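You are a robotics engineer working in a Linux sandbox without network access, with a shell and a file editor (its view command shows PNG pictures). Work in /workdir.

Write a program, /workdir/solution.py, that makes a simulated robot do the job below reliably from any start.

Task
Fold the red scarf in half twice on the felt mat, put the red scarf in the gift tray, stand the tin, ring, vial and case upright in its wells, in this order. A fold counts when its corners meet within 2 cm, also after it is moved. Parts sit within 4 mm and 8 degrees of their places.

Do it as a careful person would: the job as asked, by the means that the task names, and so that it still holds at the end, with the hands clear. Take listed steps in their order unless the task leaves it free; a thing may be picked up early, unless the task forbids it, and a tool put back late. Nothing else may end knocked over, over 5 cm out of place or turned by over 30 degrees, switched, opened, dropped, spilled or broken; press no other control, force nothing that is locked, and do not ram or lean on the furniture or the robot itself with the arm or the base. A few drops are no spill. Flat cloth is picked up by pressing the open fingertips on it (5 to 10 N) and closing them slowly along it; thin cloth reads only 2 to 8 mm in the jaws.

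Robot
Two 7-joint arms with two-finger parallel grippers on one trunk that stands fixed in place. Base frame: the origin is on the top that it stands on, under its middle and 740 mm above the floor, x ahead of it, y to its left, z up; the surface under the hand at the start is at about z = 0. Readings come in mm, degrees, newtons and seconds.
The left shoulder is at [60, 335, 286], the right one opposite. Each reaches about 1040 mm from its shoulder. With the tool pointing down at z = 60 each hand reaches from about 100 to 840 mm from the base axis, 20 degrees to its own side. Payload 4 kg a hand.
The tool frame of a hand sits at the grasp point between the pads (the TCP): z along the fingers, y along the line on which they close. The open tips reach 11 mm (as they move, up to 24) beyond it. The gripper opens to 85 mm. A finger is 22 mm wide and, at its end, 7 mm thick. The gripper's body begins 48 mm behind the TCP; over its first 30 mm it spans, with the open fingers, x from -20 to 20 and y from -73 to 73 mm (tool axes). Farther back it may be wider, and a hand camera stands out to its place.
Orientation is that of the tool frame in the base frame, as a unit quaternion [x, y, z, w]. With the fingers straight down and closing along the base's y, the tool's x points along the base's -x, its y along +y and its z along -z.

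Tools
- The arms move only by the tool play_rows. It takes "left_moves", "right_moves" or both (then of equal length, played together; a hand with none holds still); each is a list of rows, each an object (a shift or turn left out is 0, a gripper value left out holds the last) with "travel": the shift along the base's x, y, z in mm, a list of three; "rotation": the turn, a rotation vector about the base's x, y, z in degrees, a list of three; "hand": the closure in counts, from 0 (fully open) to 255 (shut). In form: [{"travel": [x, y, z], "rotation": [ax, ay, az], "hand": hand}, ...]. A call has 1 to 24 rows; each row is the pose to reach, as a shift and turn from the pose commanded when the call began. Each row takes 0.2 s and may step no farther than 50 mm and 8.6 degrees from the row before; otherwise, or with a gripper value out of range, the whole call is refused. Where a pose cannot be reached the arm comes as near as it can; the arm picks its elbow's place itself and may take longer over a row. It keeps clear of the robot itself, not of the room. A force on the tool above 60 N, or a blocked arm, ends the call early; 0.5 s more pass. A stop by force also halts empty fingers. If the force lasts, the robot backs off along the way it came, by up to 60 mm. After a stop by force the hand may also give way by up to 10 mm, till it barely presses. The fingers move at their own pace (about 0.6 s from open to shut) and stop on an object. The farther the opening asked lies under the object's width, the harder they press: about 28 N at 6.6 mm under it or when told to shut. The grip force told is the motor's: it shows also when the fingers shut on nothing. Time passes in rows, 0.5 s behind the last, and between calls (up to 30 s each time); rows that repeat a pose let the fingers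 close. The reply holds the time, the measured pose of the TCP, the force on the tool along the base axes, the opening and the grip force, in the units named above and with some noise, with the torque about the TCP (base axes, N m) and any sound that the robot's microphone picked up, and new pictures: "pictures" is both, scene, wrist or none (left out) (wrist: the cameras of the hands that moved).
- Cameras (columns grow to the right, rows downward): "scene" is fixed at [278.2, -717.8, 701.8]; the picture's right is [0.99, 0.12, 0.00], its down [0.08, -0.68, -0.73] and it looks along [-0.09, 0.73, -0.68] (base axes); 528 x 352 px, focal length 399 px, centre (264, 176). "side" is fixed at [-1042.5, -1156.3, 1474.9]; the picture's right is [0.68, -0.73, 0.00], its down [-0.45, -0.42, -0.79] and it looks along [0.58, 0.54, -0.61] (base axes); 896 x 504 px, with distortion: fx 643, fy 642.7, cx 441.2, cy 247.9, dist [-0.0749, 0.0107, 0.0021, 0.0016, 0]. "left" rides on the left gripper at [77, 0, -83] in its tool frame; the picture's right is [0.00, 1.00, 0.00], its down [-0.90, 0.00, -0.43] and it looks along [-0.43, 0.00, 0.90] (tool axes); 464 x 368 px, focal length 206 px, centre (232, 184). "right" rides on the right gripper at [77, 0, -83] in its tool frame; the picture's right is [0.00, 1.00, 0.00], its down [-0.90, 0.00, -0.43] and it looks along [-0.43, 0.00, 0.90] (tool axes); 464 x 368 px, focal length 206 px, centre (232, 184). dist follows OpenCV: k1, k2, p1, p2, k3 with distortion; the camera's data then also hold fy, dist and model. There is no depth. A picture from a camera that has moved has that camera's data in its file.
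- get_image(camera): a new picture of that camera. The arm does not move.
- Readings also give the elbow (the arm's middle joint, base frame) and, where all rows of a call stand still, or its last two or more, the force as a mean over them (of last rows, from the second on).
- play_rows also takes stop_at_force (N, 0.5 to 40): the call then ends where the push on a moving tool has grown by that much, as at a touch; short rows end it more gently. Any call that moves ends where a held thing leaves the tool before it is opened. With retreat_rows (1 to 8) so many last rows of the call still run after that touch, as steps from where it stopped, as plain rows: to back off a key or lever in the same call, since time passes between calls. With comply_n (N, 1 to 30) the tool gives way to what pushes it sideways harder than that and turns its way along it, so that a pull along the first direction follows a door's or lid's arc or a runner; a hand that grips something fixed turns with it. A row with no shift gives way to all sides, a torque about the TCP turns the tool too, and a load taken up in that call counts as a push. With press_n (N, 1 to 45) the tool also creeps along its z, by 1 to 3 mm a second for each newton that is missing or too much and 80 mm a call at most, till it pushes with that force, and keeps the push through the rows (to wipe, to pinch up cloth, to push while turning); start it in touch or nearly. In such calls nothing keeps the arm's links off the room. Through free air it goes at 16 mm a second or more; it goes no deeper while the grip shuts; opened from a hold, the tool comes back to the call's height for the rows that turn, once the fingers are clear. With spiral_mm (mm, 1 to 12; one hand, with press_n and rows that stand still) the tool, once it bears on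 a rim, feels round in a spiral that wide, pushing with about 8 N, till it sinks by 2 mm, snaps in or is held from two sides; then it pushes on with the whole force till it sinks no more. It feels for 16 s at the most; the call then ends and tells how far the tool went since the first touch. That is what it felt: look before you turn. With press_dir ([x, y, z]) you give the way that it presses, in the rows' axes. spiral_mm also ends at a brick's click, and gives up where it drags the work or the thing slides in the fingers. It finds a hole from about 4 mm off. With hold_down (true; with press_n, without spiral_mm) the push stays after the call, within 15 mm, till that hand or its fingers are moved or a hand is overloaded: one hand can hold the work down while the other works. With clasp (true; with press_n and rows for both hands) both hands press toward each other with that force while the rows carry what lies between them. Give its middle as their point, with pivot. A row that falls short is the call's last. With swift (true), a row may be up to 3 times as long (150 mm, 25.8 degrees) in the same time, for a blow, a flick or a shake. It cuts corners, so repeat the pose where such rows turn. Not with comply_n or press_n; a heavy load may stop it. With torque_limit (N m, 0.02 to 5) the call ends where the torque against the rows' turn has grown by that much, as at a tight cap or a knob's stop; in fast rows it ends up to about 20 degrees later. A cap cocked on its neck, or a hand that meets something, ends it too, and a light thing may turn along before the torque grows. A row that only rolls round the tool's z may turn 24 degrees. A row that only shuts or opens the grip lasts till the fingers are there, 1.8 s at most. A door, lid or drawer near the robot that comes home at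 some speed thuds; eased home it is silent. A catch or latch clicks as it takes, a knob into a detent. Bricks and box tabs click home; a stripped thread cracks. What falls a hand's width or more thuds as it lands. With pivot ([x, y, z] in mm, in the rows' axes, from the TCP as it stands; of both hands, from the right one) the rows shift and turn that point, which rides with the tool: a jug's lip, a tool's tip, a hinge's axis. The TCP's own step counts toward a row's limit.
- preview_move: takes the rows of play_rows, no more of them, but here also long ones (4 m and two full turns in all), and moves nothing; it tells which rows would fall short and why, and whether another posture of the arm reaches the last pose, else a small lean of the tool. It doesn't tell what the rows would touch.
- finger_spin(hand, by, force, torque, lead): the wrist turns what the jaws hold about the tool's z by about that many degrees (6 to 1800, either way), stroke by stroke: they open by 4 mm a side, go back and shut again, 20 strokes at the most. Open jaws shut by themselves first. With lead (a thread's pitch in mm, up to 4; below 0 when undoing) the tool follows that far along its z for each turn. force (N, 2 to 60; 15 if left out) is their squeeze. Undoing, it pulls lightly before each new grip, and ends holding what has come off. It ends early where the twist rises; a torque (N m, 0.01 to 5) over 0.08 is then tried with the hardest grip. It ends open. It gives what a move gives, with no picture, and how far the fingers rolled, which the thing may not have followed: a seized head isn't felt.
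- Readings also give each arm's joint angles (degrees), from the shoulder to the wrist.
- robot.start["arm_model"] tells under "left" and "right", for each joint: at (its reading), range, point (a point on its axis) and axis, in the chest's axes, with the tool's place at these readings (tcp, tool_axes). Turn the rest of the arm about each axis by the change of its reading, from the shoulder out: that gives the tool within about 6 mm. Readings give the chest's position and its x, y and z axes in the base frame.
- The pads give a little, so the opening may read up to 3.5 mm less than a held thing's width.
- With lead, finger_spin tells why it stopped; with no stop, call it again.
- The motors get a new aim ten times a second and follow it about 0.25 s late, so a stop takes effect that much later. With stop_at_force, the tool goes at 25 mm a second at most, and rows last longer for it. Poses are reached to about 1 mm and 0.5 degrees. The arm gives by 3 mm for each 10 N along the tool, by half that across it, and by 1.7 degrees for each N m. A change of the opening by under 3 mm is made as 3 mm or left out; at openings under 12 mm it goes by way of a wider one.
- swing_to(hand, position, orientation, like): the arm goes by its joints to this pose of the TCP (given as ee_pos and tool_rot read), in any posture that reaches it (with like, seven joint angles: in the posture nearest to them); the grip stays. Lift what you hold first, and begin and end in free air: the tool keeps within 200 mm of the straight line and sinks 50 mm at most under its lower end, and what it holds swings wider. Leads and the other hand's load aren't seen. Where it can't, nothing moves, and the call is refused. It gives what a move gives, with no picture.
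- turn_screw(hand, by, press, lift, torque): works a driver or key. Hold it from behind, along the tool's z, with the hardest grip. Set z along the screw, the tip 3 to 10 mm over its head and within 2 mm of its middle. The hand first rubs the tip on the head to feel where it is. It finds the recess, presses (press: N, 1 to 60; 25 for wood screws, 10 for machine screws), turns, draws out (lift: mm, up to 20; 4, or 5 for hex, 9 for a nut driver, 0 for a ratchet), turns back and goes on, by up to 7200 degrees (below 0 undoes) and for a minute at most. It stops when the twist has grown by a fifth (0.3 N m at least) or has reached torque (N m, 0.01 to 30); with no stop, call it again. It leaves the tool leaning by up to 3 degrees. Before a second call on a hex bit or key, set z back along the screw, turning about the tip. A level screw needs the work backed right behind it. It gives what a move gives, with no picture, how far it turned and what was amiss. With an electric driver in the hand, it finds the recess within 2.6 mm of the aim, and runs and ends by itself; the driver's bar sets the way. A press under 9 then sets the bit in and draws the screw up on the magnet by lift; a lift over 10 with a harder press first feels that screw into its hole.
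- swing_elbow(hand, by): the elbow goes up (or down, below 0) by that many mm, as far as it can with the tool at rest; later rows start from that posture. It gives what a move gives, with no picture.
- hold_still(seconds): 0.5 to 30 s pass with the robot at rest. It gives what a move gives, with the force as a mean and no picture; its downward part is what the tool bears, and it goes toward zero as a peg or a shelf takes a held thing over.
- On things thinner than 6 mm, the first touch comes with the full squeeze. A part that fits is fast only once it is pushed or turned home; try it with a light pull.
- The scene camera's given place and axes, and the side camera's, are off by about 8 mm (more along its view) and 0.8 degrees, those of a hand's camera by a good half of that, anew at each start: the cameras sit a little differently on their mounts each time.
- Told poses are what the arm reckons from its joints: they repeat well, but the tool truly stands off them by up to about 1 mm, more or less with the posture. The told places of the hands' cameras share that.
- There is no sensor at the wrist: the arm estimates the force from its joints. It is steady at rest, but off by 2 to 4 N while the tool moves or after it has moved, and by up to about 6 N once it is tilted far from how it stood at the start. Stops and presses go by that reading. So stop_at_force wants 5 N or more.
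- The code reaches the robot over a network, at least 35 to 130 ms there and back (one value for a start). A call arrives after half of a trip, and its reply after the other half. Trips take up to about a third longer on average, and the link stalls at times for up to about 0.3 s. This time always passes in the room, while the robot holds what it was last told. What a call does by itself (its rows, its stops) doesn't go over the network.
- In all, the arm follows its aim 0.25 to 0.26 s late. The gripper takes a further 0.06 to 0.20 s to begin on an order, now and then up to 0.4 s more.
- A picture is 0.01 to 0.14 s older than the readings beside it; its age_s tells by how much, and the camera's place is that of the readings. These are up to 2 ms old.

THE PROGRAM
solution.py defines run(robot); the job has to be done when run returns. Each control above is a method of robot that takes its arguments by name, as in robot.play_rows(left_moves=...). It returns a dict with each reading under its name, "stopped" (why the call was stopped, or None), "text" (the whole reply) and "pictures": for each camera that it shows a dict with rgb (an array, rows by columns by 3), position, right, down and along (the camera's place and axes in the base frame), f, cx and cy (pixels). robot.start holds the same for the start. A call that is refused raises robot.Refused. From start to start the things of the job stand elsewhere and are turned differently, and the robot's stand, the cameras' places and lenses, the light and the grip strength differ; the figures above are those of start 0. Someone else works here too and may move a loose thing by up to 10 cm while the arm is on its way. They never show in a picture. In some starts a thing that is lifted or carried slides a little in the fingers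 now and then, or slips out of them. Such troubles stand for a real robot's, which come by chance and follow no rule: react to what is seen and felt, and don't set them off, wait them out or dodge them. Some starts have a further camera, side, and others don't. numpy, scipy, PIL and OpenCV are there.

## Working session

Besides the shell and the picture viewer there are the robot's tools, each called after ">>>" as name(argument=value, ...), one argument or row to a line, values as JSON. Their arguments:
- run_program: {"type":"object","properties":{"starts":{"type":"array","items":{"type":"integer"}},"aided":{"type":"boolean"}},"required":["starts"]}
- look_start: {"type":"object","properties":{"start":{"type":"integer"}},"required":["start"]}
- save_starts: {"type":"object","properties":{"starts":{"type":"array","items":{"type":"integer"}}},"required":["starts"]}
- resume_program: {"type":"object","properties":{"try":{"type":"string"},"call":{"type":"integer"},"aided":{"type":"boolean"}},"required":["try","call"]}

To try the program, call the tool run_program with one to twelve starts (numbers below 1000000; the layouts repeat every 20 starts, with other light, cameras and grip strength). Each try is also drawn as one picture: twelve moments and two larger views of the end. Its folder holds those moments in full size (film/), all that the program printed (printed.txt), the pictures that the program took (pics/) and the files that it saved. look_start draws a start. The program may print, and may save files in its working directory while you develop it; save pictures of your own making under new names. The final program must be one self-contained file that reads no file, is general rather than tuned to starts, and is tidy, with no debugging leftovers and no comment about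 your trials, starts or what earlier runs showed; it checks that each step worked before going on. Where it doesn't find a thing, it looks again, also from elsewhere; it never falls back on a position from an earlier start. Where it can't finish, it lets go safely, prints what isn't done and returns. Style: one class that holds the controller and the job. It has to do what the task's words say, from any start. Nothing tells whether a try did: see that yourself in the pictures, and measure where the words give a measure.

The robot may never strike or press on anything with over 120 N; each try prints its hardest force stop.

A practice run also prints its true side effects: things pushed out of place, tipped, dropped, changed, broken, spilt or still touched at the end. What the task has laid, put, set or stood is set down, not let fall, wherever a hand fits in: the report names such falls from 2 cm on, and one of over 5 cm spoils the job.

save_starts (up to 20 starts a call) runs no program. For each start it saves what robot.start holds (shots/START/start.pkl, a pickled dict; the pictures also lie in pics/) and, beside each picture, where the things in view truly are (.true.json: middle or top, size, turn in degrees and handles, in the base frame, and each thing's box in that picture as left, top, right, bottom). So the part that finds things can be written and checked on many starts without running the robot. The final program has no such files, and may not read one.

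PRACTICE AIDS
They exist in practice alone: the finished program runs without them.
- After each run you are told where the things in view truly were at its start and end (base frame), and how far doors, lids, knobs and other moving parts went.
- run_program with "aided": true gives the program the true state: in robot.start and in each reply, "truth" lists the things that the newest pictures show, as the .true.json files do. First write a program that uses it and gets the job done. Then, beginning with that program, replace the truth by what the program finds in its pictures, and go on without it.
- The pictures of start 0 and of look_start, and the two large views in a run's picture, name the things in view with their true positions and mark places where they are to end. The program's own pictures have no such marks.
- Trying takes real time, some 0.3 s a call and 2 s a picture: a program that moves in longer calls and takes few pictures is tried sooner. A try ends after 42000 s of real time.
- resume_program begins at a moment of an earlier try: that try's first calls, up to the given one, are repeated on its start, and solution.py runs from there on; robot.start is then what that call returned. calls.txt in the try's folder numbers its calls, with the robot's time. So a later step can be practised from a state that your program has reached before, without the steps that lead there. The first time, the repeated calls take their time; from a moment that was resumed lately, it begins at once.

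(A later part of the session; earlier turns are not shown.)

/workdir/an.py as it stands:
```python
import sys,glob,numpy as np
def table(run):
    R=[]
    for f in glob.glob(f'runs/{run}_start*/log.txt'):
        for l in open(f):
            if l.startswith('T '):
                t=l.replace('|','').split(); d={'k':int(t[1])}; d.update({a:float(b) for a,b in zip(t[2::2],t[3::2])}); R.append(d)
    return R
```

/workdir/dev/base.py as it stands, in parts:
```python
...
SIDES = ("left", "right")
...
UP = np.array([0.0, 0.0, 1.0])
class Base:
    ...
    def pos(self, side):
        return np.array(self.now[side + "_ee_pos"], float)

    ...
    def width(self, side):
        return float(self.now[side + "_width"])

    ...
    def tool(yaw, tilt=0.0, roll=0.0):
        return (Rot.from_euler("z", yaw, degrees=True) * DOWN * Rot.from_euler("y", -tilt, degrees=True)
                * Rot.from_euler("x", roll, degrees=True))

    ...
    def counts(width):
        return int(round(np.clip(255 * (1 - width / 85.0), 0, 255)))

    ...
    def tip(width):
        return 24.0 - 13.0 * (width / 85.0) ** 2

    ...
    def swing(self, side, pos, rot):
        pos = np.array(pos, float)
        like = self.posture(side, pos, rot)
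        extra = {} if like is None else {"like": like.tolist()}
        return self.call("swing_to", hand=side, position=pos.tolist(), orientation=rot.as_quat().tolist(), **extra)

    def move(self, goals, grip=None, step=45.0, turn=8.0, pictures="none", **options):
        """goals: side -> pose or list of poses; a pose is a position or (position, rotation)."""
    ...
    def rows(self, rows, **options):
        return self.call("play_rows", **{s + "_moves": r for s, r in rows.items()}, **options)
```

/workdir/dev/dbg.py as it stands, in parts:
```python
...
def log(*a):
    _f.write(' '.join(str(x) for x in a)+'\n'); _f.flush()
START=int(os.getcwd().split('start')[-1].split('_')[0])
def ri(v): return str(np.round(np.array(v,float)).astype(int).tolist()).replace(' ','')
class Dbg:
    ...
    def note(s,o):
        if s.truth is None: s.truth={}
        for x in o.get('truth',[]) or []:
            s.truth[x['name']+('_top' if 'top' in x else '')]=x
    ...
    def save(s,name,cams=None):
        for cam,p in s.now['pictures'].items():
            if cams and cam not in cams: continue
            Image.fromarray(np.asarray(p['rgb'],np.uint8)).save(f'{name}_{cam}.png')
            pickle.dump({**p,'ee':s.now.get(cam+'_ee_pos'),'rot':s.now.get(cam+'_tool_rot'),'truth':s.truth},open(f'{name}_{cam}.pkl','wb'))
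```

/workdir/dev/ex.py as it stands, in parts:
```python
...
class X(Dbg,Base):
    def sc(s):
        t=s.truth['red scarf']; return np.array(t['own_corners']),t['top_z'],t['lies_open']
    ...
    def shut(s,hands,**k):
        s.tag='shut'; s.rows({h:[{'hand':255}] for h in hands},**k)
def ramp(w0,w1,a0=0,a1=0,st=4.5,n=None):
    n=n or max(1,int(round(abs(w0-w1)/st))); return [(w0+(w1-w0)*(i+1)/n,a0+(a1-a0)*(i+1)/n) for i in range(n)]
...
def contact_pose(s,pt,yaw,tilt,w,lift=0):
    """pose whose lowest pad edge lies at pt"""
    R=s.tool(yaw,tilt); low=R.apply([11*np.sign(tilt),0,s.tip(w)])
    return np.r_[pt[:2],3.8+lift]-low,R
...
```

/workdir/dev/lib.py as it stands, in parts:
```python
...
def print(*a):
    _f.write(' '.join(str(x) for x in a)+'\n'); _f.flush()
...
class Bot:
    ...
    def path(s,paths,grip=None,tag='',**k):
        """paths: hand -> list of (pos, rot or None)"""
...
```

>>> run_program(
  starts=[0,20,40,60,80,100,120,140,160,180,200,220],
  aided=true,
)

```text
start 0: the program ran to its end; ended at 92 s after 32 calls; force stops 0; side effects: none; picture: runs/016_start0/film.png
truly, at the start (base frame, mm): red scarf middle [400.0, 353.0, 3.0], its own corners [[220.0, 533.0, 3.0], [220.0, 173.0, 3.0], [580.0, 173.0, 3.0], [580.0, 533.0, 3.0]], 100% lying open; felt mat top [460.0, 373.0, 3.0], turned 90.0 degrees; gift tray top [292.0, -37.0, 4.0], turned 90.0 degrees; hair pin tin middle [81.0, -224.0, 13.0], turned -163.0 degrees; wooden scarf ring middle [187.0, -309.0, 13.0], turned 4.0 degrees; glitter vial middle [101.0, -143.0, 21.0], turned -26.0 degrees; brooch case middle [392.0, -306.0, 15.0], turned -133.0 degrees; small wicker basket middle [504.0, -78.0, 20.0], turned -91.0 degrees; gift tray middle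 [292.0, -77.0, 15.0], turned -90.0 degrees; bare hair stick middle [232.0, -446.0, 22.0], turned -90.0 degrees
truly, at the end (base frame, mm): red scarf middle [398.0, 327.0, 5.0], its own corners [[325.0, 525.0, 3.0], [295.0, 188.0, 3.0], [475.0, 130.0, 3.0], [505.0, 473.0, 3.0]], 51% lying open; felt mat top [460.0, 373.0, 3.0], turned 90.0 degrees; gift tray top [292.0, -37.0, 4.0], turned 90.0 degrees; hair pin tin middle [81.0, -224.0, 13.0], turned -163.0 degrees; wooden scarf ring middle [187.0, -309.0, 13.0], turned 4.0 degrees; glitter vial middle [101.0, -143.0, 21.0], turned -26.0 degrees; brooch case middle [392.0, -306.0, 15.0], turned -133.0 degrees; small wicker basket middle [504.0, -78.0, 20.0], turned -91.0 degrees; gift tray middle [292.0, -77.0, 15.0], turned -90.0 degrees; folded teal t-shirt middle [345.0, 768.0, 31.0], turned -89.0 degrees; folded teal t-shirt middle [355.0, 772.0, 10.0], turned -91.0 degrees; wicker basket middle [645.0, 843.0, 45.0], turned -90.0 degrees; teal t-shirt middle [648.0, 852.0, 40.0], its own corners (two of the hem, then the upper outer ends) [[569.0, 847.0, 9.0], [641.0, 856.0, 9.0], [697.0, 754.0, 9.0], [593.0, 929.0, 9.0]], the middle of its top edge [732.0, 830.0, 13.0], 20% lying open

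start 20: the program ran to its end; ended at 100 s after 32 calls; force stops 0; side effects: none; picture: runs/016_start20/film.png
truly, at the start (base frame, mm): red scarf middle [400.0, 353.0, 3.0], its own corners [[220.0, 533.0, 3.0], [220.0, 173.0, 3.0], [580.0, 173.0, 3.0], [580.0, 533.0, 3.0]], 100% lying open; felt mat top [460.0, 373.0, 3.0], turned 90.0 degrees; gift tray top [292.0, -38.0, 4.0], turned 90.0 degrees; hair pin tin middle [81.0, -224.0, 13.0], turned -163.0 degrees; wooden scarf ring middle [187.0, -309.0, 13.0], turned 4.0 degrees; glitter vial middle [101.0, -143.0, 21.0], turned -26.0 degrees; brooch case middle [392.0, -306.0, 15.0], turned -133.0 degrees; small wicker basket middle [504.0, -79.0, 20.0], turned -91.0 degrees; gift tray middle [292.0, -78.0, 15.0], turned -90.0 degrees; hair stick pattern card middle [619.0, -645.0, 133.0], turned -90.0 degrees; bare hair stick middle [232.0, -447.0, 22.0], turned -90.0 degrees; bare hair stick middle [232.0, -485.0, 22.0], turned -90.0 degrees
truly, at the end (base frame, mm): red scarf middle [404.0, 400.0, 5.0], its own corners [[321.0, 592.0, 3.0], [302.0, 246.0, 3.0], [487.0, 211.0, 3.0], [485.0, 560.0, 3.0]], 51% lying open; felt mat top [460.0, 373.0, 3.0], turned 90.0 degrees; gift tray top [292.0, -38.0, 4.0], turned 90.0 degrees; hair pin tin middle [81.0, -224.0, 13.0], turned -163.0 degrees; wooden scarf ring middle [187.0, -309.0, 13.0], turned 4.0 degrees; glitter vial middle [101.0, -143.0, 21.0], turned -26.0 degrees; brooch case middle [392.0, -306.0, 15.0], turned -133.0 degrees; folded teal t-shirt middle [345.0, 768.0, 31.0], turned -89.0 degrees; folded teal t-shirt middle [355.0, 772.0, 10.0], turned -91.0 degrees; small wicker basket middle [504.0, -79.0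, 20.0], turned -91.0 degrees; wicker basket middle [645.0, 842.0, 45.0], turned -90.0 degrees; teal t-shirt middle [648.0, 852.0, 40.0], its own corners (two of the hem, then the upper outer ends) [[569.0, 847.0, 9.0], [641.0, 856.0, 9.0], [697.0, 753.0, 9.0], [593.0, 929.0, 9.0]], the middle of its top edge [732.0, 829.0, 13.0], 20% lying open; gift tray middle [292.0, -78.0, 15.0], turned -90.0 degrees

start 40: the program ran to its end; ended at 85 s after 32 calls; force stops 0; side effects: none; picture: runs/016_start40/film.png
truly, at the start (base frame, mm): red scarf middle [400.0, 353.0, 3.0], its own corners [[220.0, 533.0, 3.0], [220.0, 173.0, 3.0], [580.0, 173.0, 3.0], [580.0, 533.0, 3.0]], 100% lying open; felt mat top [460.0, 373.0, 3.0], turned 90.0 degrees; gift tray top [292.0, -37.0, 4.0], turned 90.0 degrees; hair pin tin middle [81.0, -224.0, 13.0], turned -163.0 degrees; wooden scarf ring middle [187.0, -309.0, 13.0], turned 4.0 degrees; glitter vial middle [101.0, -143.0, 21.0], turned -26.0 degrees; brooch case middle [392.0, -306.0, 15.0], turned -133.0 degrees; small wicker basket middle [504.0, -78.0, 20.0], turned -91.0 degrees; gift tray middle [292.0, -77.0, 15.0], turned -90.0 degrees
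truly, at the end (base frame, mm): red scarf middle [392.0, 402.0, 4.0], its own corners [[317.0, 586.0, 3.0], [301.0, 243.0, 3.0], [495.0, 223.0, 3.0], [495.0, 564.0, 3.0]], 52% lying open; felt mat top [460.0, 373.0, 3.0], turned 90.0 degrees; gift tray top [292.0, -37.0, 4.0], turned 90.0 degrees; hair pin tin middle [81.0, -224.0, 13.0], turned -163.0 degrees; wooden scarf ring middle [187.0, -309.0, 13.0], turned 4.0 degrees; glitter vial middle [101.0, -143.0, 21.0], turned -26.0 degrees; brooch case middle [392.0, -306.0, 15.0], turned -133.0 degrees; folded teal t-shirt middle [345.0, 768.0, 31.0], turned -89.0 degrees; folded teal t-shirt middle [355.0, 772.0, 10.0], turned -91.0 degrees; small wicker basket middle [504.0, -78.0, 20.0], turned -91.0 degrees; wicker basket middle [645.0, 843.0, 45.0], turned -90.0 degrees; teal t-shirt middle [648.0, 852.0, 40.0], its own corners (two of the hem, then the upper outer ends) [[569.0, 847.0, 9.0], [641.0, 856.0, 9.0], [697.0, 754.0, 9.0], [593.0, 929.0, 9.0]], the middle of its top edge [732.0, 830.0, 13.0], 20% lying open; gift tray middle [292.0, -77.0, 15.0], turned -90.0 degrees

start 60: the program ran to its end; ended at 95 s after 32 calls; force stops 0; side effects: none; picture: runs/016_start60/film.png
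truly, at the start (base frame, mm): red scarf middle [400.0, 353.0, 3.0], its own corners [[220.0, 533.0, 3.0], [220.0, 173.0, 3.0], [580.0, 173.0, 3.0], [580.0, 533.0, 3.0]], 100% lying open; felt mat top [460.0, 373.0, 3.0], turned 90.0 degrees; gift tray top [292.0, -38.0, 4.0], turned 90.0 degrees; hair pin tin middle [81.0, -224.0, 13.0], turned -163.0 degrees; wooden scarf ring middle [187.0, -309.0, 13.0], turned 4.0 degrees; glitter vial middle [101.0, -143.0, 21.0], turned -26.0 degrees; brooch case middle [392.0, -306.0, 15.0], turned -133.0 degrees; small wicker basket middle [504.0, -79.0, 20.0], turned -91.0 degrees; gift tray middle [292.0, -78.0, 15.0], turned -90.0 degrees; hair stick pattern card middle [619.0, -645.0, 133.0], turned -90.0 degrees; bare hair stick middle [232.0, -447.0, 22.0], turned -90.0 degrees; bare hair stick middle [232.0, -485.0, 22.0], turned -90.0 degrees; stick rest middle [210.0, -485.0, 11.0], turned -90.0 degrees
truly, at the end (base frame, mm): red scarf middle [405.0, 407.0, 5.0], its own corners [[298.0, 598.0, 3.0], [293.0, 249.0, 3.0], [508.0, 218.0, 3.0], [499.0, 558.0, 3.0]], 58% lying open; felt mat top [460.0, 373.0, 3.0], turned 90.0 degrees; gift tray top [292.0, -38.0, 4.0], turned 90.0 degrees; hair pin tin middle [81.0, -224.0, 13.0], turned -163.0 degrees; wooden scarf ring middle [187.0, -309.0, 13.0], turned 4.0 degrees; glitter vial middle [101.0, -143.0, 21.0], turned -26.0 degrees; brooch case middle [392.0, -306.0, 15.0], turned -133.0 degrees; folded teal t-shirt middle [345.0, 768.0, 31.0], turned -89.0 degrees; folded teal t-shirt middle [355.0, 772.0, 10.0], turned -91.0 degrees; small wicker basket middle [504.0, -79.0, 20.0], turned -91.0 degrees; wicker basket middle [645.0, 842.0, 45.0], turned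 -90.0 degrees; teal t-shirt middle [648.0, 852.0, 40.0], its own corners (two of the hem, then the upper outer ends) [[569.0, 847.0, 9.0], [641.0, 856.0, 9.0], [697.0, 753.0, 9.0], [593.0, 929.0, 9.0]], the middle of its top edge [732.0, 829.0, 13.0], 20% lying open; gift tray middle [292.0, -78.0, 15.0], turned -90.0 degrees

start 80: the program ran to its end; ended at 98 s after 32 calls; force stops 0; side effects: none; picture: runs/016_start80/film.png
truly, at the start (base frame, mm): red scarf middle [400.0, 353.0, 3.0], its own corners [[220.0, 533.0, 3.0], [220.0, 173.0, 3.0], [580.0, 173.0, 3.0], [580.0, 533.0, 3.0]], 100% lying open; felt mat top [460.0, 373.0, 3.0], turned 90.0 degrees; gift tray top [292.0, -37.0, 4.0], turned 90.0 degrees; hair pin tin middle [81.0, -224.0, 13.0], turned -163.0 degrees; wooden scarf ring middle [187.0, -309.0, 13.0], turned 4.0 degrees; glitter vial middle [101.0, -143.0, 21.0], turned -26.0 degrees; brooch case middle [392.0, -306.0, 15.0], turned -133.0 degrees; small wicker basket middle [504.0, -78.0, 20.0], turned -91.0 degrees; gift tray middle [292.0, -77.0, 15.0], turned -90.0 degrees; bare hair stick middle [232.0, -446.0, 22.0], turned -90.0 degrees
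truly, at the end (base frame, mm): red scarf middle [399.0, 399.0, 5.0], its own corners [[309.0, 581.0, 19.0], [305.0, 240.0, 3.0], [485.0, 218.0, 3.0], [493.0, 563.0, 3.0]], 52% lying open; felt mat top [460.0, 373.0, 3.0], turned 90.0 degrees; gift tray top [292.0, -37.0, 4.0], turned 90.0 degrees; hair pin tin middle [81.0, -224.0, 13.0], turned -163.0 degrees; wooden scarf ring middle [187.0, -309.0, 13.0], turned 4.0 degrees; glitter vial middle [101.0, -143.0, 21.0], turned -26.0 degrees; brooch case middle [392.0, -306.0, 15.0], turned -133.0 degrees; folded teal t-shirt middle [345.0, 768.0, 31.0], turned -89.0 degrees; folded teal t-shirt middle [355.0, 772.0, 10.0], turned -91.0 degrees; small wicker basket middle [504.0, -78.0, 20.0], turned -91.0 degrees; wicker basket middle [645.0, 843.0, 45.0], turned -90.0 degrees; gift tray middle [292.0, -77.0, 15.0], turned -90.0 degrees

start 100: the program ran to its end; ended at 83 s after 32 calls; force stops 0; side effects: none; picture: runs/016_start100/film.png
truly, at the start (base frame, mm): red scarf middle [400.0, 353.0, 3.0], its own corners [[220.0, 533.0, 3.0], [220.0, 173.0, 3.0], [580.0, 173.0, 3.0], [580.0, 533.0, 3.0]], 100% lying open; felt mat top [460.0, 373.0, 3.0], turned 90.0 degrees; gift tray top [292.0, -37.0, 4.0], turned 90.0 degrees; hair pin tin middle [81.0, -224.0, 13.0], turned -163.0 degrees; wooden scarf ring middle [187.0, -309.0, 13.0], turned 4.0 degrees; glitter vial middle [101.0, -143.0, 21.0], turned -26.0 degrees; brooch case middle [392.0, -306.0, 15.0], turned -133.0 degrees; small wicker basket middle [504.0, -78.0, 20.0], turned -91.0 degrees; gift tray middle [292.0, -77.0, 15.0], turned -90.0 degrees
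truly, at the end (base frame, mm): red scarf middle [397.0, 286.0, 4.0], its own corners [[312.0, 471.0, 3.0], [305.0, 131.0, 3.0], [496.0, 103.0, 3.0], [489.0, 445.0, 3.0]], 50% lying open; felt mat top [460.0, 373.0, 3.0], turned 90.0 degrees; gift tray top [292.0, -37.0, 4.0], turned 90.0 degrees; hair pin tin middle [81.0, -224.0, 13.0], turned -163.0 degrees; wooden scarf ring middle [187.0, -309.0, 13.0], turned 4.0 degrees; glitter vial middle [101.0, -143.0, 21.0], turned -26.0 degrees; brooch case middle [392.0, -306.0, 15.0], turned -133.0 degrees; small wicker basket middle [504.0, -78.0, 20.0], turned -91.0 degrees; gift tray middle [292.0, -77.0, 15.0], turned -90.0 degrees; folded teal t-shirt middle [345.0, 768.0, 31.0], turned -89.0 degrees; folded teal t-shirt middle [355.0, 772.0, 10.0], turned -91.0 degrees; wicker basket middle [645.0, 843.0, 45.0], turned -90.0 degrees

start 120: the program ran to its end; ended at 101 s after 37 calls; force stops 0; side effects: none; picture: runs/016_start120/film.png
truly, at the start (base frame, mm): red scarf middle [400.0, 353.0, 3.0], its own corners [[220.0, 533.0, 3.0], [220.0, 173.0, 3.0], [580.0, 173.0, 3.0], [580.0, 533.0, 3.0]], 100% lying open; felt mat top [460.0, 373.0, 3.0], turned 90.0 degrees; gift tray top [292.0, -37.0, 4.0], turned 90.0 degrees; hair pin tin middle [81.0, -224.0, 13.0], turned -163.0 degrees; wooden scarf ring middle [187.0, -309.0, 13.0], turned 4.0 degrees; glitter vial middle [101.0, -143.0, 21.0], turned -26.0 degrees; brooch case middle [392.0, -306.0, 15.0], turned -133.0 degrees; small wicker basket middle [504.0, -78.0, 20.0], turned -91.0 degrees; gift tray middle [292.0, -77.0, 15.0], turned -90.0 degrees; bare hair stick middle [232.0, -446.0, 22.0], turned -90.0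 degrees
truly, at the end (base frame, mm): red scarf middle [403.0, 336.0, 6.0], its own corners [[322.0, 532.0, 3.0], [304.0, 197.0, 3.0], [496.0, 148.0, 3.0], [507.0, 491.0, 3.0]], 53% lying open; felt mat top [460.0, 373.0, 3.0], turned 90.0 degrees; gift tray top [292.0, -37.0, 4.0], turned 90.0 degrees; hair pin tin middle [81.0, -224.0, 13.0], turned -163.0 degrees; wooden scarf ring middle [187.0, -309.0, 13.0], turned 4.0 degrees; glitter vial middle [101.0, -143.0, 21.0], turned -26.0 degrees; brooch case middle [392.0, -306.0, 15.0], turned -133.0 degrees; small wicker basket middle [504.0, -78.0, 20.0], turned -91.0 degrees; folded teal t-shirt middle [345.0, 768.0, 31.0], turned -89.0 degrees; folded teal t-shirt middle [355.0, 772.0, 10.0], turned -91.0 degrees; gift tray middle [292.0, -77.0, 15.0], turned -90.0 degrees; wicker basket middle [645.0, 843.0, 45.0], turned -90.0 degrees; teal t-shirt middle [648.0, 852.0, 40.0], its own corners (two of the hem, then the upper outer ends) [[569.0, 847.0, 9.0], [641.0, 856.0, 9.0], [697.0, 754.0, 9.0], [593.0, 929.0, 9.0]], the middle of its top edge [732.0, 830.0, 13.0], 20% lying open

start 140: the program ran to its end; ended at 218 s after 40 calls; force stops 0; side effects: none; picture: runs/016_start140/film.png
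truly, at the start (base frame, mm): red scarf middle [400.0, 353.0, 3.0], its own corners [[220.0, 533.0, 3.0], [220.0, 173.0, 3.0], [580.0, 173.0, 3.0], [580.0, 533.0, 3.0]], 100% lying open; felt mat top [460.0, 373.0, 3.0], turned 90.0 degrees; gift tray top [292.0, -37.0, 4.0], turned 90.0 degrees; hair pin tin middle [81.0, -224.0, 13.0], turned -163.0 degrees; wooden scarf ring middle [187.0, -309.0, 13.0], turned 4.0 degrees; glitter vial middle [101.0, -143.0, 21.0], turned -26.0 degrees; brooch case middle [392.0, -306.0, 15.0], turned -133.0 degrees; small wicker basket middle [504.0, -78.0, 20.0], turned -91.0 degrees; gift tray middle [292.0, -77.0, 15.0], turned -90.0 degrees; bare hair stick middle [232.0, -446.0, 22.0], turned -90.0 degrees
truly, at the end (base frame, mm): red scarf middle [410.0, 265.0, 5.0], its own corners [[347.0, 451.0, 3.0], [316.0, 115.0, 3.0], [456.0, 77.0, 2.0], [481.0, 416.0, 5.0]], 40% lying open; felt mat top [460.0, 373.0, 3.0], turned 90.0 degrees; gift tray top [292.0, -37.0, 4.0], turned 90.0 degrees; hair pin tin middle [81.0, -224.0, 13.0], turned -163.0 degrees; wooden scarf ring middle [187.0, -309.0, 13.0], turned 4.0 degrees; glitter vial middle [101.0, -143.0, 21.0], turned -26.0 degrees; brooch case middle [392.0, -306.0, 15.0], turned -133.0 degrees; small wicker basket middle [507.0, -82.0, 20.0], turned -92.0 degrees; gift tray middle [292.0, -77.0, 15.0], turned -90.0 degrees; folded teal t-shirt middle [345.0, 768.0, 31.0], turned -89.0 degrees; folded teal t-shirt middle [355.0, 772.0, 10.0], turned -91.0 degrees

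start 160: the program ran to its end; ended at 112 s after 37 calls; force stops 0; side effects: none; picture: runs/016_start160/film.png
truly, at the start (base frame, mm): red scarf middle [400.0, 353.0, 3.0], its own corners [[220.0, 533.0, 3.0], [220.0, 173.0, 3.0], [580.0, 173.0, 3.0], [580.0, 533.0, 3.0]], 100% lying open; felt mat top [460.0, 373.0, 3.0], turned 90.0 degrees; gift tray top [292.0, -37.0, 4.0], turned 90.0 degrees; hair pin tin middle [81.0, -224.0, 13.0], turned -163.0 degrees; wooden scarf ring middle [187.0, -309.0, 13.0], turned 4.0 degrees; glitter vial middle [101.0, -143.0, 21.0], turned -26.0 degrees; brooch case middle [392.0, -306.0, 15.0], turned -133.0 degrees; small wicker basket middle [504.0, -78.0, 20.0], turned -91.0 degrees; gift tray middle [292.0, -77.0, 15.0], turned -90.0 degrees
truly, at the end (base frame, mm): red scarf middle [394.0, 404.0, 6.0], its own corners [[299.0, 588.0, 3.0], [299.0, 238.0, 3.0], [505.0, 221.0, 5.0], [502.0, 568.0, 3.0]], 60% lying open; felt mat top [460.0, 373.0, 3.0], turned 90.0 degrees; gift tray top [292.0, -37.0, 4.0], turned 90.0 degrees; hair pin tin middle [81.0, -224.0, 13.0], turned -163.0 degrees; wooden scarf ring middle [187.0, -309.0, 13.0], turned 4.0 degrees; glitter vial middle [101.0, -143.0, 21.0], turned -26.0 degrees; brooch case middle [392.0, -306.0, 15.0], turned -133.0 degrees; folded teal t-shirt middle [345.0, 768.0, 31.0], turned -89.0 degrees; folded teal t-shirt middle [355.0, 772.0, 10.0], turned -91.0 degrees; small wicker basket middle [504.0, -78.0, 20.0], turned -91.0 degrees; wicker basket middle [645.0, 843.0, 45.0], turned -90.0 degrees; teal t-shirt middle [648.0, 852.0, 40.0], its own corners (two of the hem, then the upper outer ends) [[569.0, 847.0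, 9.0], [641.0, 856.0, 9.0], [697.0, 754.0, 9.0], [593.0, 929.0, 9.0]], the middle of its top edge [732.0, 830.0, 13.0], 20% lying open; gift tray middle [292.0, -77.0, 15.0], turned -90.0 degrees

start 180: the program ran to its end; ended at 268 s after 40 calls; force stops 0; side effects: none; picture: runs/016_start180/film.png
truly, at the start (base frame, mm): red scarf middle [400.0, 353.0, 3.0], its own corners [[220.0, 533.0, 3.0], [220.0, 173.0, 3.0], [580.0, 173.0, 3.0], [580.0, 533.0, 3.0]], 100% lying open; felt mat top [460.0, 373.0, 3.0], turned 90.0 degrees; gift tray top [292.0, -38.0, 4.0], turned 90.0 degrees; hair pin tin middle [81.0, -224.0, 13.0], turned -163.0 degrees; wooden scarf ring middle [187.0, -309.0, 13.0], turned 4.0 degrees; glitter vial middle [101.0, -143.0, 21.0], turned -26.0 degrees; brooch case middle [392.0, -306.0, 15.0], turned -133.0 degrees; small wicker basket middle [504.0, -79.0, 20.0], turned -91.0 degrees; gift tray middle [292.0, -78.0, 15.0], turned -90.0 degrees
truly, at the end (base frame, mm): red scarf middle [400.0, 403.0, 5.0], its own corners [[316.0, 590.0, 4.0], [319.0, 250.0, 3.0], [485.0, 214.0, 4.0], [480.0, 559.0, 3.0]], 48% lying open; felt mat top [460.0, 373.0, 3.0], turned 90.0 degrees; gift tray top [292.0, -38.0, 4.0], turned 90.0 degrees; hair pin tin middle [81.0, -224.0, 13.0], turned -163.0 degrees; wooden scarf ring middle [187.0, -309.0, 13.0], turned 4.0 degrees; glitter vial middle [101.0, -143.0, 21.0], turned -26.0 degrees; brooch case middle [392.0, -306.0, 15.0], turned -133.0 degrees; folded teal t-shirt middle [345.0, 768.0, 31.0], turned -89.0 degrees; folded teal t-shirt middle [355.0, 772.0, 10.0], turned -91.0 degrees; small wicker basket middle [504.0, -79.0, 20.0], turned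 -91.0 degrees; wicker basket middle [645.0, 842.0, 45.0], turned -90.0 degrees; teal t-shirt middle [648.0, 852.0, 40.0], its own corners (two of the hem, then the upper outer ends) [[569.0, 847.0, 9.0], [641.0, 856.0, 9.0], [697.0, 753.0, 9.0], [593.0, 929.0, 9.0]], the middle of its top edge [732.0, 829.0, 13.0], 20% lying open; gift tray middle [292.0, -78.0, 15.0], turned -90.0 degrees

start 200: the program ran to its end; ended at 103 s after 37 calls; force stops 0; side effects: none; picture: runs/016_start200/film.png
truly, at the start (base frame, mm): red scarf middle [400.0, 353.0, 3.0], its own corners [[220.0, 533.0, 3.0], [220.0, 173.0, 3.0], [580.0, 173.0, 3.0], [580.0, 533.0, 3.0]], 100% lying open; felt mat top [460.0, 373.0, 3.0], turned 90.0 degrees; gift tray top [292.0, -37.0, 4.0], turned 90.0 degrees; hair pin tin middle [81.0, -224.0, 13.0], turned -163.0 degrees; wooden scarf ring middle [187.0, -309.0, 13.0], turned 4.0 degrees; glitter vial middle [101.0, -143.0, 21.0], turned -26.0 degrees; brooch case middle [392.0, -306.0, 15.0], turned -133.0 degrees; small wicker basket middle [504.0, -78.0, 20.0], turned -91.0 degrees; gift tray middle [292.0, -77.0, 15.0], turned -90.0 degrees
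truly, at the end (base frame, mm): red scarf middle [399.0, 399.0, 5.0], its own corners [[277.0, 579.0, 6.0], [287.0, 243.0, 3.0], [517.0, 223.0, 3.0], [512.0, 565.0, 3.0]], 65% lying open; felt mat top [460.0, 373.0, 3.0], turned 90.0 degrees; gift tray top [292.0, -37.0, 4.0], turned 90.0 degrees; hair pin tin middle [81.0, -224.0, 13.0], turned -163.0 degrees; wooden scarf ring middle [187.0, -309.0, 13.0], turned 4.0 degrees; glitter vial middle [101.0, -143.0, 21.0], turned -26.0 degrees; brooch case middle [392.0, -306.0, 15.0], turned -133.0 degrees; folded teal t-shirt middle [345.0, 768.0, 31.0], turned -89.0 degrees; folded teal t-shirt middle [355.0, 772.0, 10.0], turned -91.0 degrees; small wicker basket middle [504.0, -78.0, 20.0], turned -91.0 degrees; wicker basket middle [645.0, 843.0, 45.0], turned -90.0 degrees; teal t-shirt middle [648.0, 852.0, 40.0], its own corners (two of the hem, then the upper outer ends) [[569.0, 847.0, 9.0], [641.0, 856.0, 9.0], [697.0, 754.0, 9.0], [593.0, 929.0, 9.0]], the middle of its top edge [732.0, 830.0, 13.0], 20% lying open; gift tray middle [292.0, -77.0, 15.0], turned -90.0 degrees

start 220: the program ran to its end; ended at 108 s after 37 calls; force stops 0; side effects: none; picture: runs/016_start220/film.png
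truly, at the start (base frame, mm): red scarf middle [400.0, 353.0, 3.0], its own corners [[220.0, 533.0, 3.0], [220.0, 173.0, 3.0], [580.0, 173.0, 3.0], [580.0, 533.0, 3.0]], 100% lying open; felt mat top [460.0, 373.0, 3.0], turned 90.0 degrees; gift tray top [292.0, -37.0, 4.0], turned 90.0 degrees; hair pin tin middle [81.0, -224.0, 13.0], turned -163.0 degrees; wooden scarf ring middle [187.0, -309.0, 13.0], turned 4.0 degrees; glitter vial middle [101.0, -143.0, 21.0], turned -26.0 degrees; brooch case middle [392.0, -306.0, 15.0], turned -133.0 degrees; small wicker basket middle [504.0, -78.0, 20.0], turned -91.0 degrees; gift tray middle [292.0, -77.0, 15.0], turned -90.0 degrees
truly, at the end (base frame, mm): red scarf middle [407.0, 291.0, 5.0], its own corners [[330.0, 481.0, 3.0], [313.0, 136.0, 3.0], [493.0, 102.0, 3.0], [495.0, 440.0, 3.0]], 48% lying open; felt mat top [460.0, 373.0, 3.0], turned 90.0 degrees; gift tray top [292.0, -37.0, 4.0], turned 90.0 degrees; hair pin tin middle [81.0, -224.0, 13.0], turned -163.0 degrees; wooden scarf ring middle [187.0, -309.0, 13.0], turned 4.0 degrees; glitter vial middle [101.0, -143.0, 21.0], turned -26.0 degrees; brooch case middle [392.0, -306.0, 15.0], turned -133.0 degrees; small wicker basket middle [504.0, -78.0, 20.0], turned -91.0 degrees; gift tray middle [292.0, -77.0, 15.0], turned -90.0 degrees; folded teal t-shirt middle [345.0, 768.0, 31.0], turned -89.0 degrees; folded teal t-shirt middle [355.0, 772.0, 10.0], turned -91.0 degrees; wicker basket middle [645.0, 843.0, 45.0], turned -90.0 degrees
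```

```bash
cd /workdir; python3 -c "
from an import *
R=table('016')
print(*R[0])
for r in sorted(R,key=lambda r:(r['mode'],r['a'],r['F'],r['w'])): print(*[f'{v:g}' for k,v in r.items()])
"
```

```text
k mode a F w WL WR gL gR sL sR
2 1 12 9 33 2 2 30 30 5 5
3 1 12 9 33 0 3.1 21 18 3 10
4 1 12 9 40 1.6 0.8 36 31 15 1
1 1 12 9 48 1.9 1.9 48 46 10 18
0 1 12 9 48 1.6 1.6 49 48 11 11
2 1 12 30 33 1.7 3.9 19 19 3 4
4 1 12 30 33 2 1.7 21 12 10 1
0 1 12 30 33 2.1 2.1 34 36 6 6
3 1 12 30 48 1.4 0 30 34 5 18
1 1 12 30 48 1.6 1.6 44 45 11 12
2 1 22 9 33 1.6 1.6 26 26 9 9
3 1 22 9 33 0.8 2.4 25 24 6 13
1 1 22 9 40 2.8 0.8 39 40 15 21
0 1 22 9 48 1.6 1.2 52 50 21 19
4 1 22 9 48 1.6 3.1 46 30 25 21
3 1 22 30 40 2 2 37 18 -4 12
0 1 22 30 40 2.4 2.7 48 44 24 23
4 1 22 30 40 1.4 4.3 32 38 21 8
2 1 22 30 40 1.6 3.6 45 39 23 22
1 1 22 30 48 2.1 1.5 46 47 18 24
1 2 12 9 33 2 1.6 36 41 6 7
3 2 12 9 40 1.6 0 44 41 -2 11
2 2 12 9 40 0 1.6 55 45 14 4
0 2 12 9 40 0 0 59 55 1 1
4 2 12 9 48 1.5 2 41 46 8 -7
0 2 12 30 33 1.7 1.7 40 42 0 0
2 2 12 30 33 2.1 2.1 39 32 4 3
3 2 12 30 33 2 1.6 30 23 -6 5
4 2 12 30 40 2 1.7 31 39 7 -11
1 2 12 30 48 2.1 0 47 56 2 3
4 2 22 9 33 0 0.6 36 40 10 -8
3 2 22 9 33 1.2 0 24 31 -6 13
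2 2 22 9 33 0 2 54 41 2 1
0 2 22 9 33 1.6 1.3 55 62 8 8
1 2 22 9 48 0.4 0 61 63 3 4
3 2 22 30 33 2.1 1.5 38 27 -3 11
0 2 22 30 33 1.4 0 66 71 7 7
4 2 22 30 33 0 1.2 34 35 13 -9
1 2 22 30 40 1.7 1.7 59 55 4 4
2 2 22 30 48 1.2 1.5 63 57 4 3
4 3 10 9 33 1.6 1.2 29 24 10 6
2 3 10 9 33 1.6 1.6 25 27 3 3
1 3 10 9 33 2.1 1.6 26 31 2 3
3 3 10 9 40 1.6 2 35 35 0 9
0 3 10 9 48 0 0.4 54 53 2 1
0 3 10 30 33 2 1.7 34 33 1 1
2 3 10 30 40 2 2 33 44 2 -1
3 3 10 30 40 0 1.5 45 29 -15 6
4 3 10 30 40 1.5 1.2 33 29 15 -1
1 3 10 30 40 2.2 0 37 44 0 3
2 3 25 9 40 2.1 2.1 26 29 0 0
0 3 25 9 48 0 0.3 53 42 -5 -5
1 3 25 9 48 1.5 0.4 48 48 0 1
4 3 25 9 48 1.2 2 43 39 3 -3
3 3 25 9 48 0 1.6 37 23 -4 9
1 3 25 30 40 2 1.7 30 48 11 14
3 3 25 30 40 0.7 1.7 27 31 2 10
2 3 25 30 40 87.8 87.8 36 38 -1 -4
4 3 25 30 48 87.3 2.1 39 63 18 -4
0 3 25 30 48 0 1.2 58 56 4 5
```

```bash
cd /workdir
cat > dev/fold.py <<'EOF'
from ex import *
import re
class Fo(X):
    def lean(s,side,pos,yaw,minx=300):
        sh=s.chest+s.model[side]['point'][1]
        d=np.array([max(0,minx-pos[0]),0.0]) if minx else np.zeros(2)
        for i in range(60):
            v=pos+np.r_[d,np.sqrt(309**2-d@d)]-sh
            if np.linalg.norm(v)<712: break
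            d[1]-=np.sign(v[1])*3
        n=np.linalg.norm(d)
        return pos,Rot.from_rotvec(np.cross(UP,np.r_[d,0])/max(n,1e-9)*np.arcsin(n/309))*s.tool(yaw)
    def duo(s,c,z,ang,half,yaws,minx=0):
        d=np.array([np.cos(np.radians(ang)),np.sin(np.radians(ang))])*half
        return {'left':s.lean('left',np.r_[c+d,z],yaws[0],minx),'right':s.lean('right',np.r_[c-d,z],yaws[1],minx)}
    def pinch1(s,at,w,F,st=4.0,keep=0,z=0):
        hs=list(at)
        s.tag='down'; s.mv({h:[s.contact_pose(p,y,0,w,25+z),s.contact_pose(p,y,0,w,1+z)] for h,(p,y) in at.items()},grip=w)
        s.tag='press'; s.rows({h:[{}]*4 for h in hs},press_n=F,press_dir=[0,0,-1])
        for i in range(4):
            x=max(s.width(h) for h in hs)
            if x<14: break
            s.tag='slide'; s.rows({h:[{'hand':s.counts(v),'travel':[keep*(v-x)/2,0,s.tip(v)-s.tip(x)]} for v,_ in ramp(x,10 if F>12 else 7,st=st)] for h in hs},press_n=F,press_dir=[0,0,-1])
            if F>12: F=8; s.rows({h:[{}]*3 for h in hs},press_n=F,press_dir=[0,0,-1])
        top=s.sc()[1]
        s.shut(hs)
        return top
    def mv(s,g,**k):
        if s.move(g,**k): return True
        if 'left the tool' in s.now['text']: return s.move({h:v[-1] if isinstance(v,list) else v for h,v in g.items()},**k)
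    def pinch(s,at,w,F,name,need=0.35,dw=5,**k):
        hist={h:[] for h in at}; todo=list(at)
        for n in range(3):
            top=s.pinch1({h:at[h] for h in todo},w+(dw if n else 0),F,**k)
            for h in todo: hist[h].append((s.width(h),round(top)))
            todo=[h for h in at if s.width(h)<need]
            if not todo: break
            s.tag='up'; s.mv({h:s.pos(h)+[0,0,25] for h in todo})
            s.rows({h:[{'hand':s.counts(w+dw)}] for h in todo})
        log('P',name,'w',w,'F',F,hist)
        return not todo
    def go(s,L,**k): return s.mv({h:[p[h] for p in L] for h in SIDES},**k)
    def report(s,name):
        C,top,op=s.sc(); d=lambda i,j:ri((C[i]-C[j])[:2])
        D=max(np.linalg.norm(C[i]-C[j]) for i in range(4) for j in range(i))
        if name.endswith('1'): log('R',name,d(0,3),d(1,2),'top',round(top),'op',op,'W',s.width('left'),s.width('right'))
        else: log('R',name,ri(C[:,:2]-C[:,:2].mean(0)),'z',ri(C[:,2]),'max',round(D),'top',round(top),'op',op,'W',s.width('left'),s.width('right'))
EOF
cat > solution.py <<'EOF'
import sys; sys.path.insert(0,'/workdir/dev')
from fold import *
def run(robot):
    b=Fo(robot); b.note(robot.start); k=START//20%12
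    th=(10,14)[k%2]; F=(12,30)[k//2%2]; w2,th2,F2=((33,12,25),(48,8,15),(68,3,9))[k%3]; log('PAR',th,F,w2,th2,F2)
    c=np.array(b.truth['red scarf']['centre'][:2]); H=161; bay=c+[-108,-390]
    for h,sg in (('left',1),('right',-1)): b.swing(h,np.r_[c+[0,sg*H],150],b.tool(270+th))
    if not b.pinch({'left':(c+[0,H],270+th),'right':(c-[0,H],270+th)},33,F,'f1'): return
    b.tag='lift'; b.go([b.duo(c,100,90,H-2,(270,270)),b.duo(c,235,90,H-2,(270,270))]); b.report('lift1')
    xm=c[0]+40; ye=max(c[1]-45,140); c0=np.array([xm,ye-230]); H-=2
    b.tag='turn'; b.go([b.duo(c+(c0-c)*f,235,90-90*f,H,(270-90*f,)*2) for f in np.arange(1,13)/12],step=35)
    b.tag='lay'; b.go([b.duo(c0+[0,y],z,0,H,(180,180)) for y,z in ((15,200),(165,55),(200,40),(230,36))],step=25); b.report('lay1')
    b.tag='open'; b.rows({h:[{'hand':b.counts(22)}] for h in SIDES})
    b.tag='sweep'; b.go([b.duo(c0+[0,y],z,0,H,(180,180)) for y,z in ((255,40),(260,90),(200,160))]); b.report('fold1')
    C=b.sc()[0]; x2=C[:,0].mean(); yo=max((C[0,1]+C[1,1])/2,(C[2,1]+C[3,1])/2)+17; yc=ye-12
    m=np.array([x2,(yo+yc)/2]); h2=(yc-yo)/2; Y=(270,90); log('h2',h2)
    b.tag='swing2'; b.go([{'left':(np.r_[x2+100,yc+40,200],b.tool(225)),'right':(np.r_[x2-100,yo-40,200],b.tool(135))},b.duo(m,200,90,h2+20,Y)],pictures='wrist'); b.save('f1')
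    if not b.pinch({'left':(m+[0,h2],270+th2),'right':(m-[0,h2],90+th2)},w2,F2,'f2',z=3): return
    m0=m+[-140,0]
    b.tag='lift'; b.go([b.duo(m,100,90,h2,Y),b.duo(m,235,90,h2,Y)]); b.report('lift2'); b.go([b.duo(m0,235,90,h2,Y)])
    b.tag='lay2'; b.go([b.duo(m0+[x,0],z,90,h2,Y) for x,z in ((15,200),(165,55),(200,42),(230,38))],step=25); b.report('lay2')
    b.tag='open'; b.rows({h:[{'hand':b.counts(26)}] for h in SIDES}); e=m0+[230,0]
    b.tag='up'; b.go([b.duo(e+[5,0],90,90,h2,Y),b.duo(e+[-70,0],200,90,h2+20,Y)],pictures='wrist'); b.save('f2'); b.report('fold2')
    p=e+[5,0]
    if not b.pinch({'left':(p+[0,h2],270),'right':(p-[0,h2],90)},55,8,'f3',keep=1,z=4): return
    p=np.r_[b.pos('left')[0],p[1]]; b.report('pinch3')
    b.tag='lift3'; b.go([b.duo(p+[-20,0],70,90,h2,Y),b.duo(p+[-130,0],200,90,h2,Y),b.duo(p+[-130,0],260,90,h2,Y)],step=30); b.report('lift3')
    q=bay+[-85,0]; p=p+[-130,0]
    b.tag='carry'; b.go([b.duo(p+(q-p)*f,260,90,h2,Y,300) for f in np.arange(1,7)/6],step=30)
    b.tag='lay3'; b.go([b.duo(q+[x,0],z,90,h2,Y,300) for x,z in ((0,195),(40,150),(80,110),(130,60),(155,44),(175,40))],step=20); b.report('lay3')
    b.tag='open'; b.rows({h:[{'hand':b.counts(18)}] for h in SIDES})
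    b.tag='up'; b.go([b.duo(q+[175,0],100,90,h2,Y,300),b.duo(q+[100,0],220,90,h2+20,Y,300)],pictures='wrist'); b.save('f3'); b.report('tray'); log('R corners-bay',ri(b.sc()[0][:,:2].mean(0)-bay))
EOF
```

```text
(no output)
```

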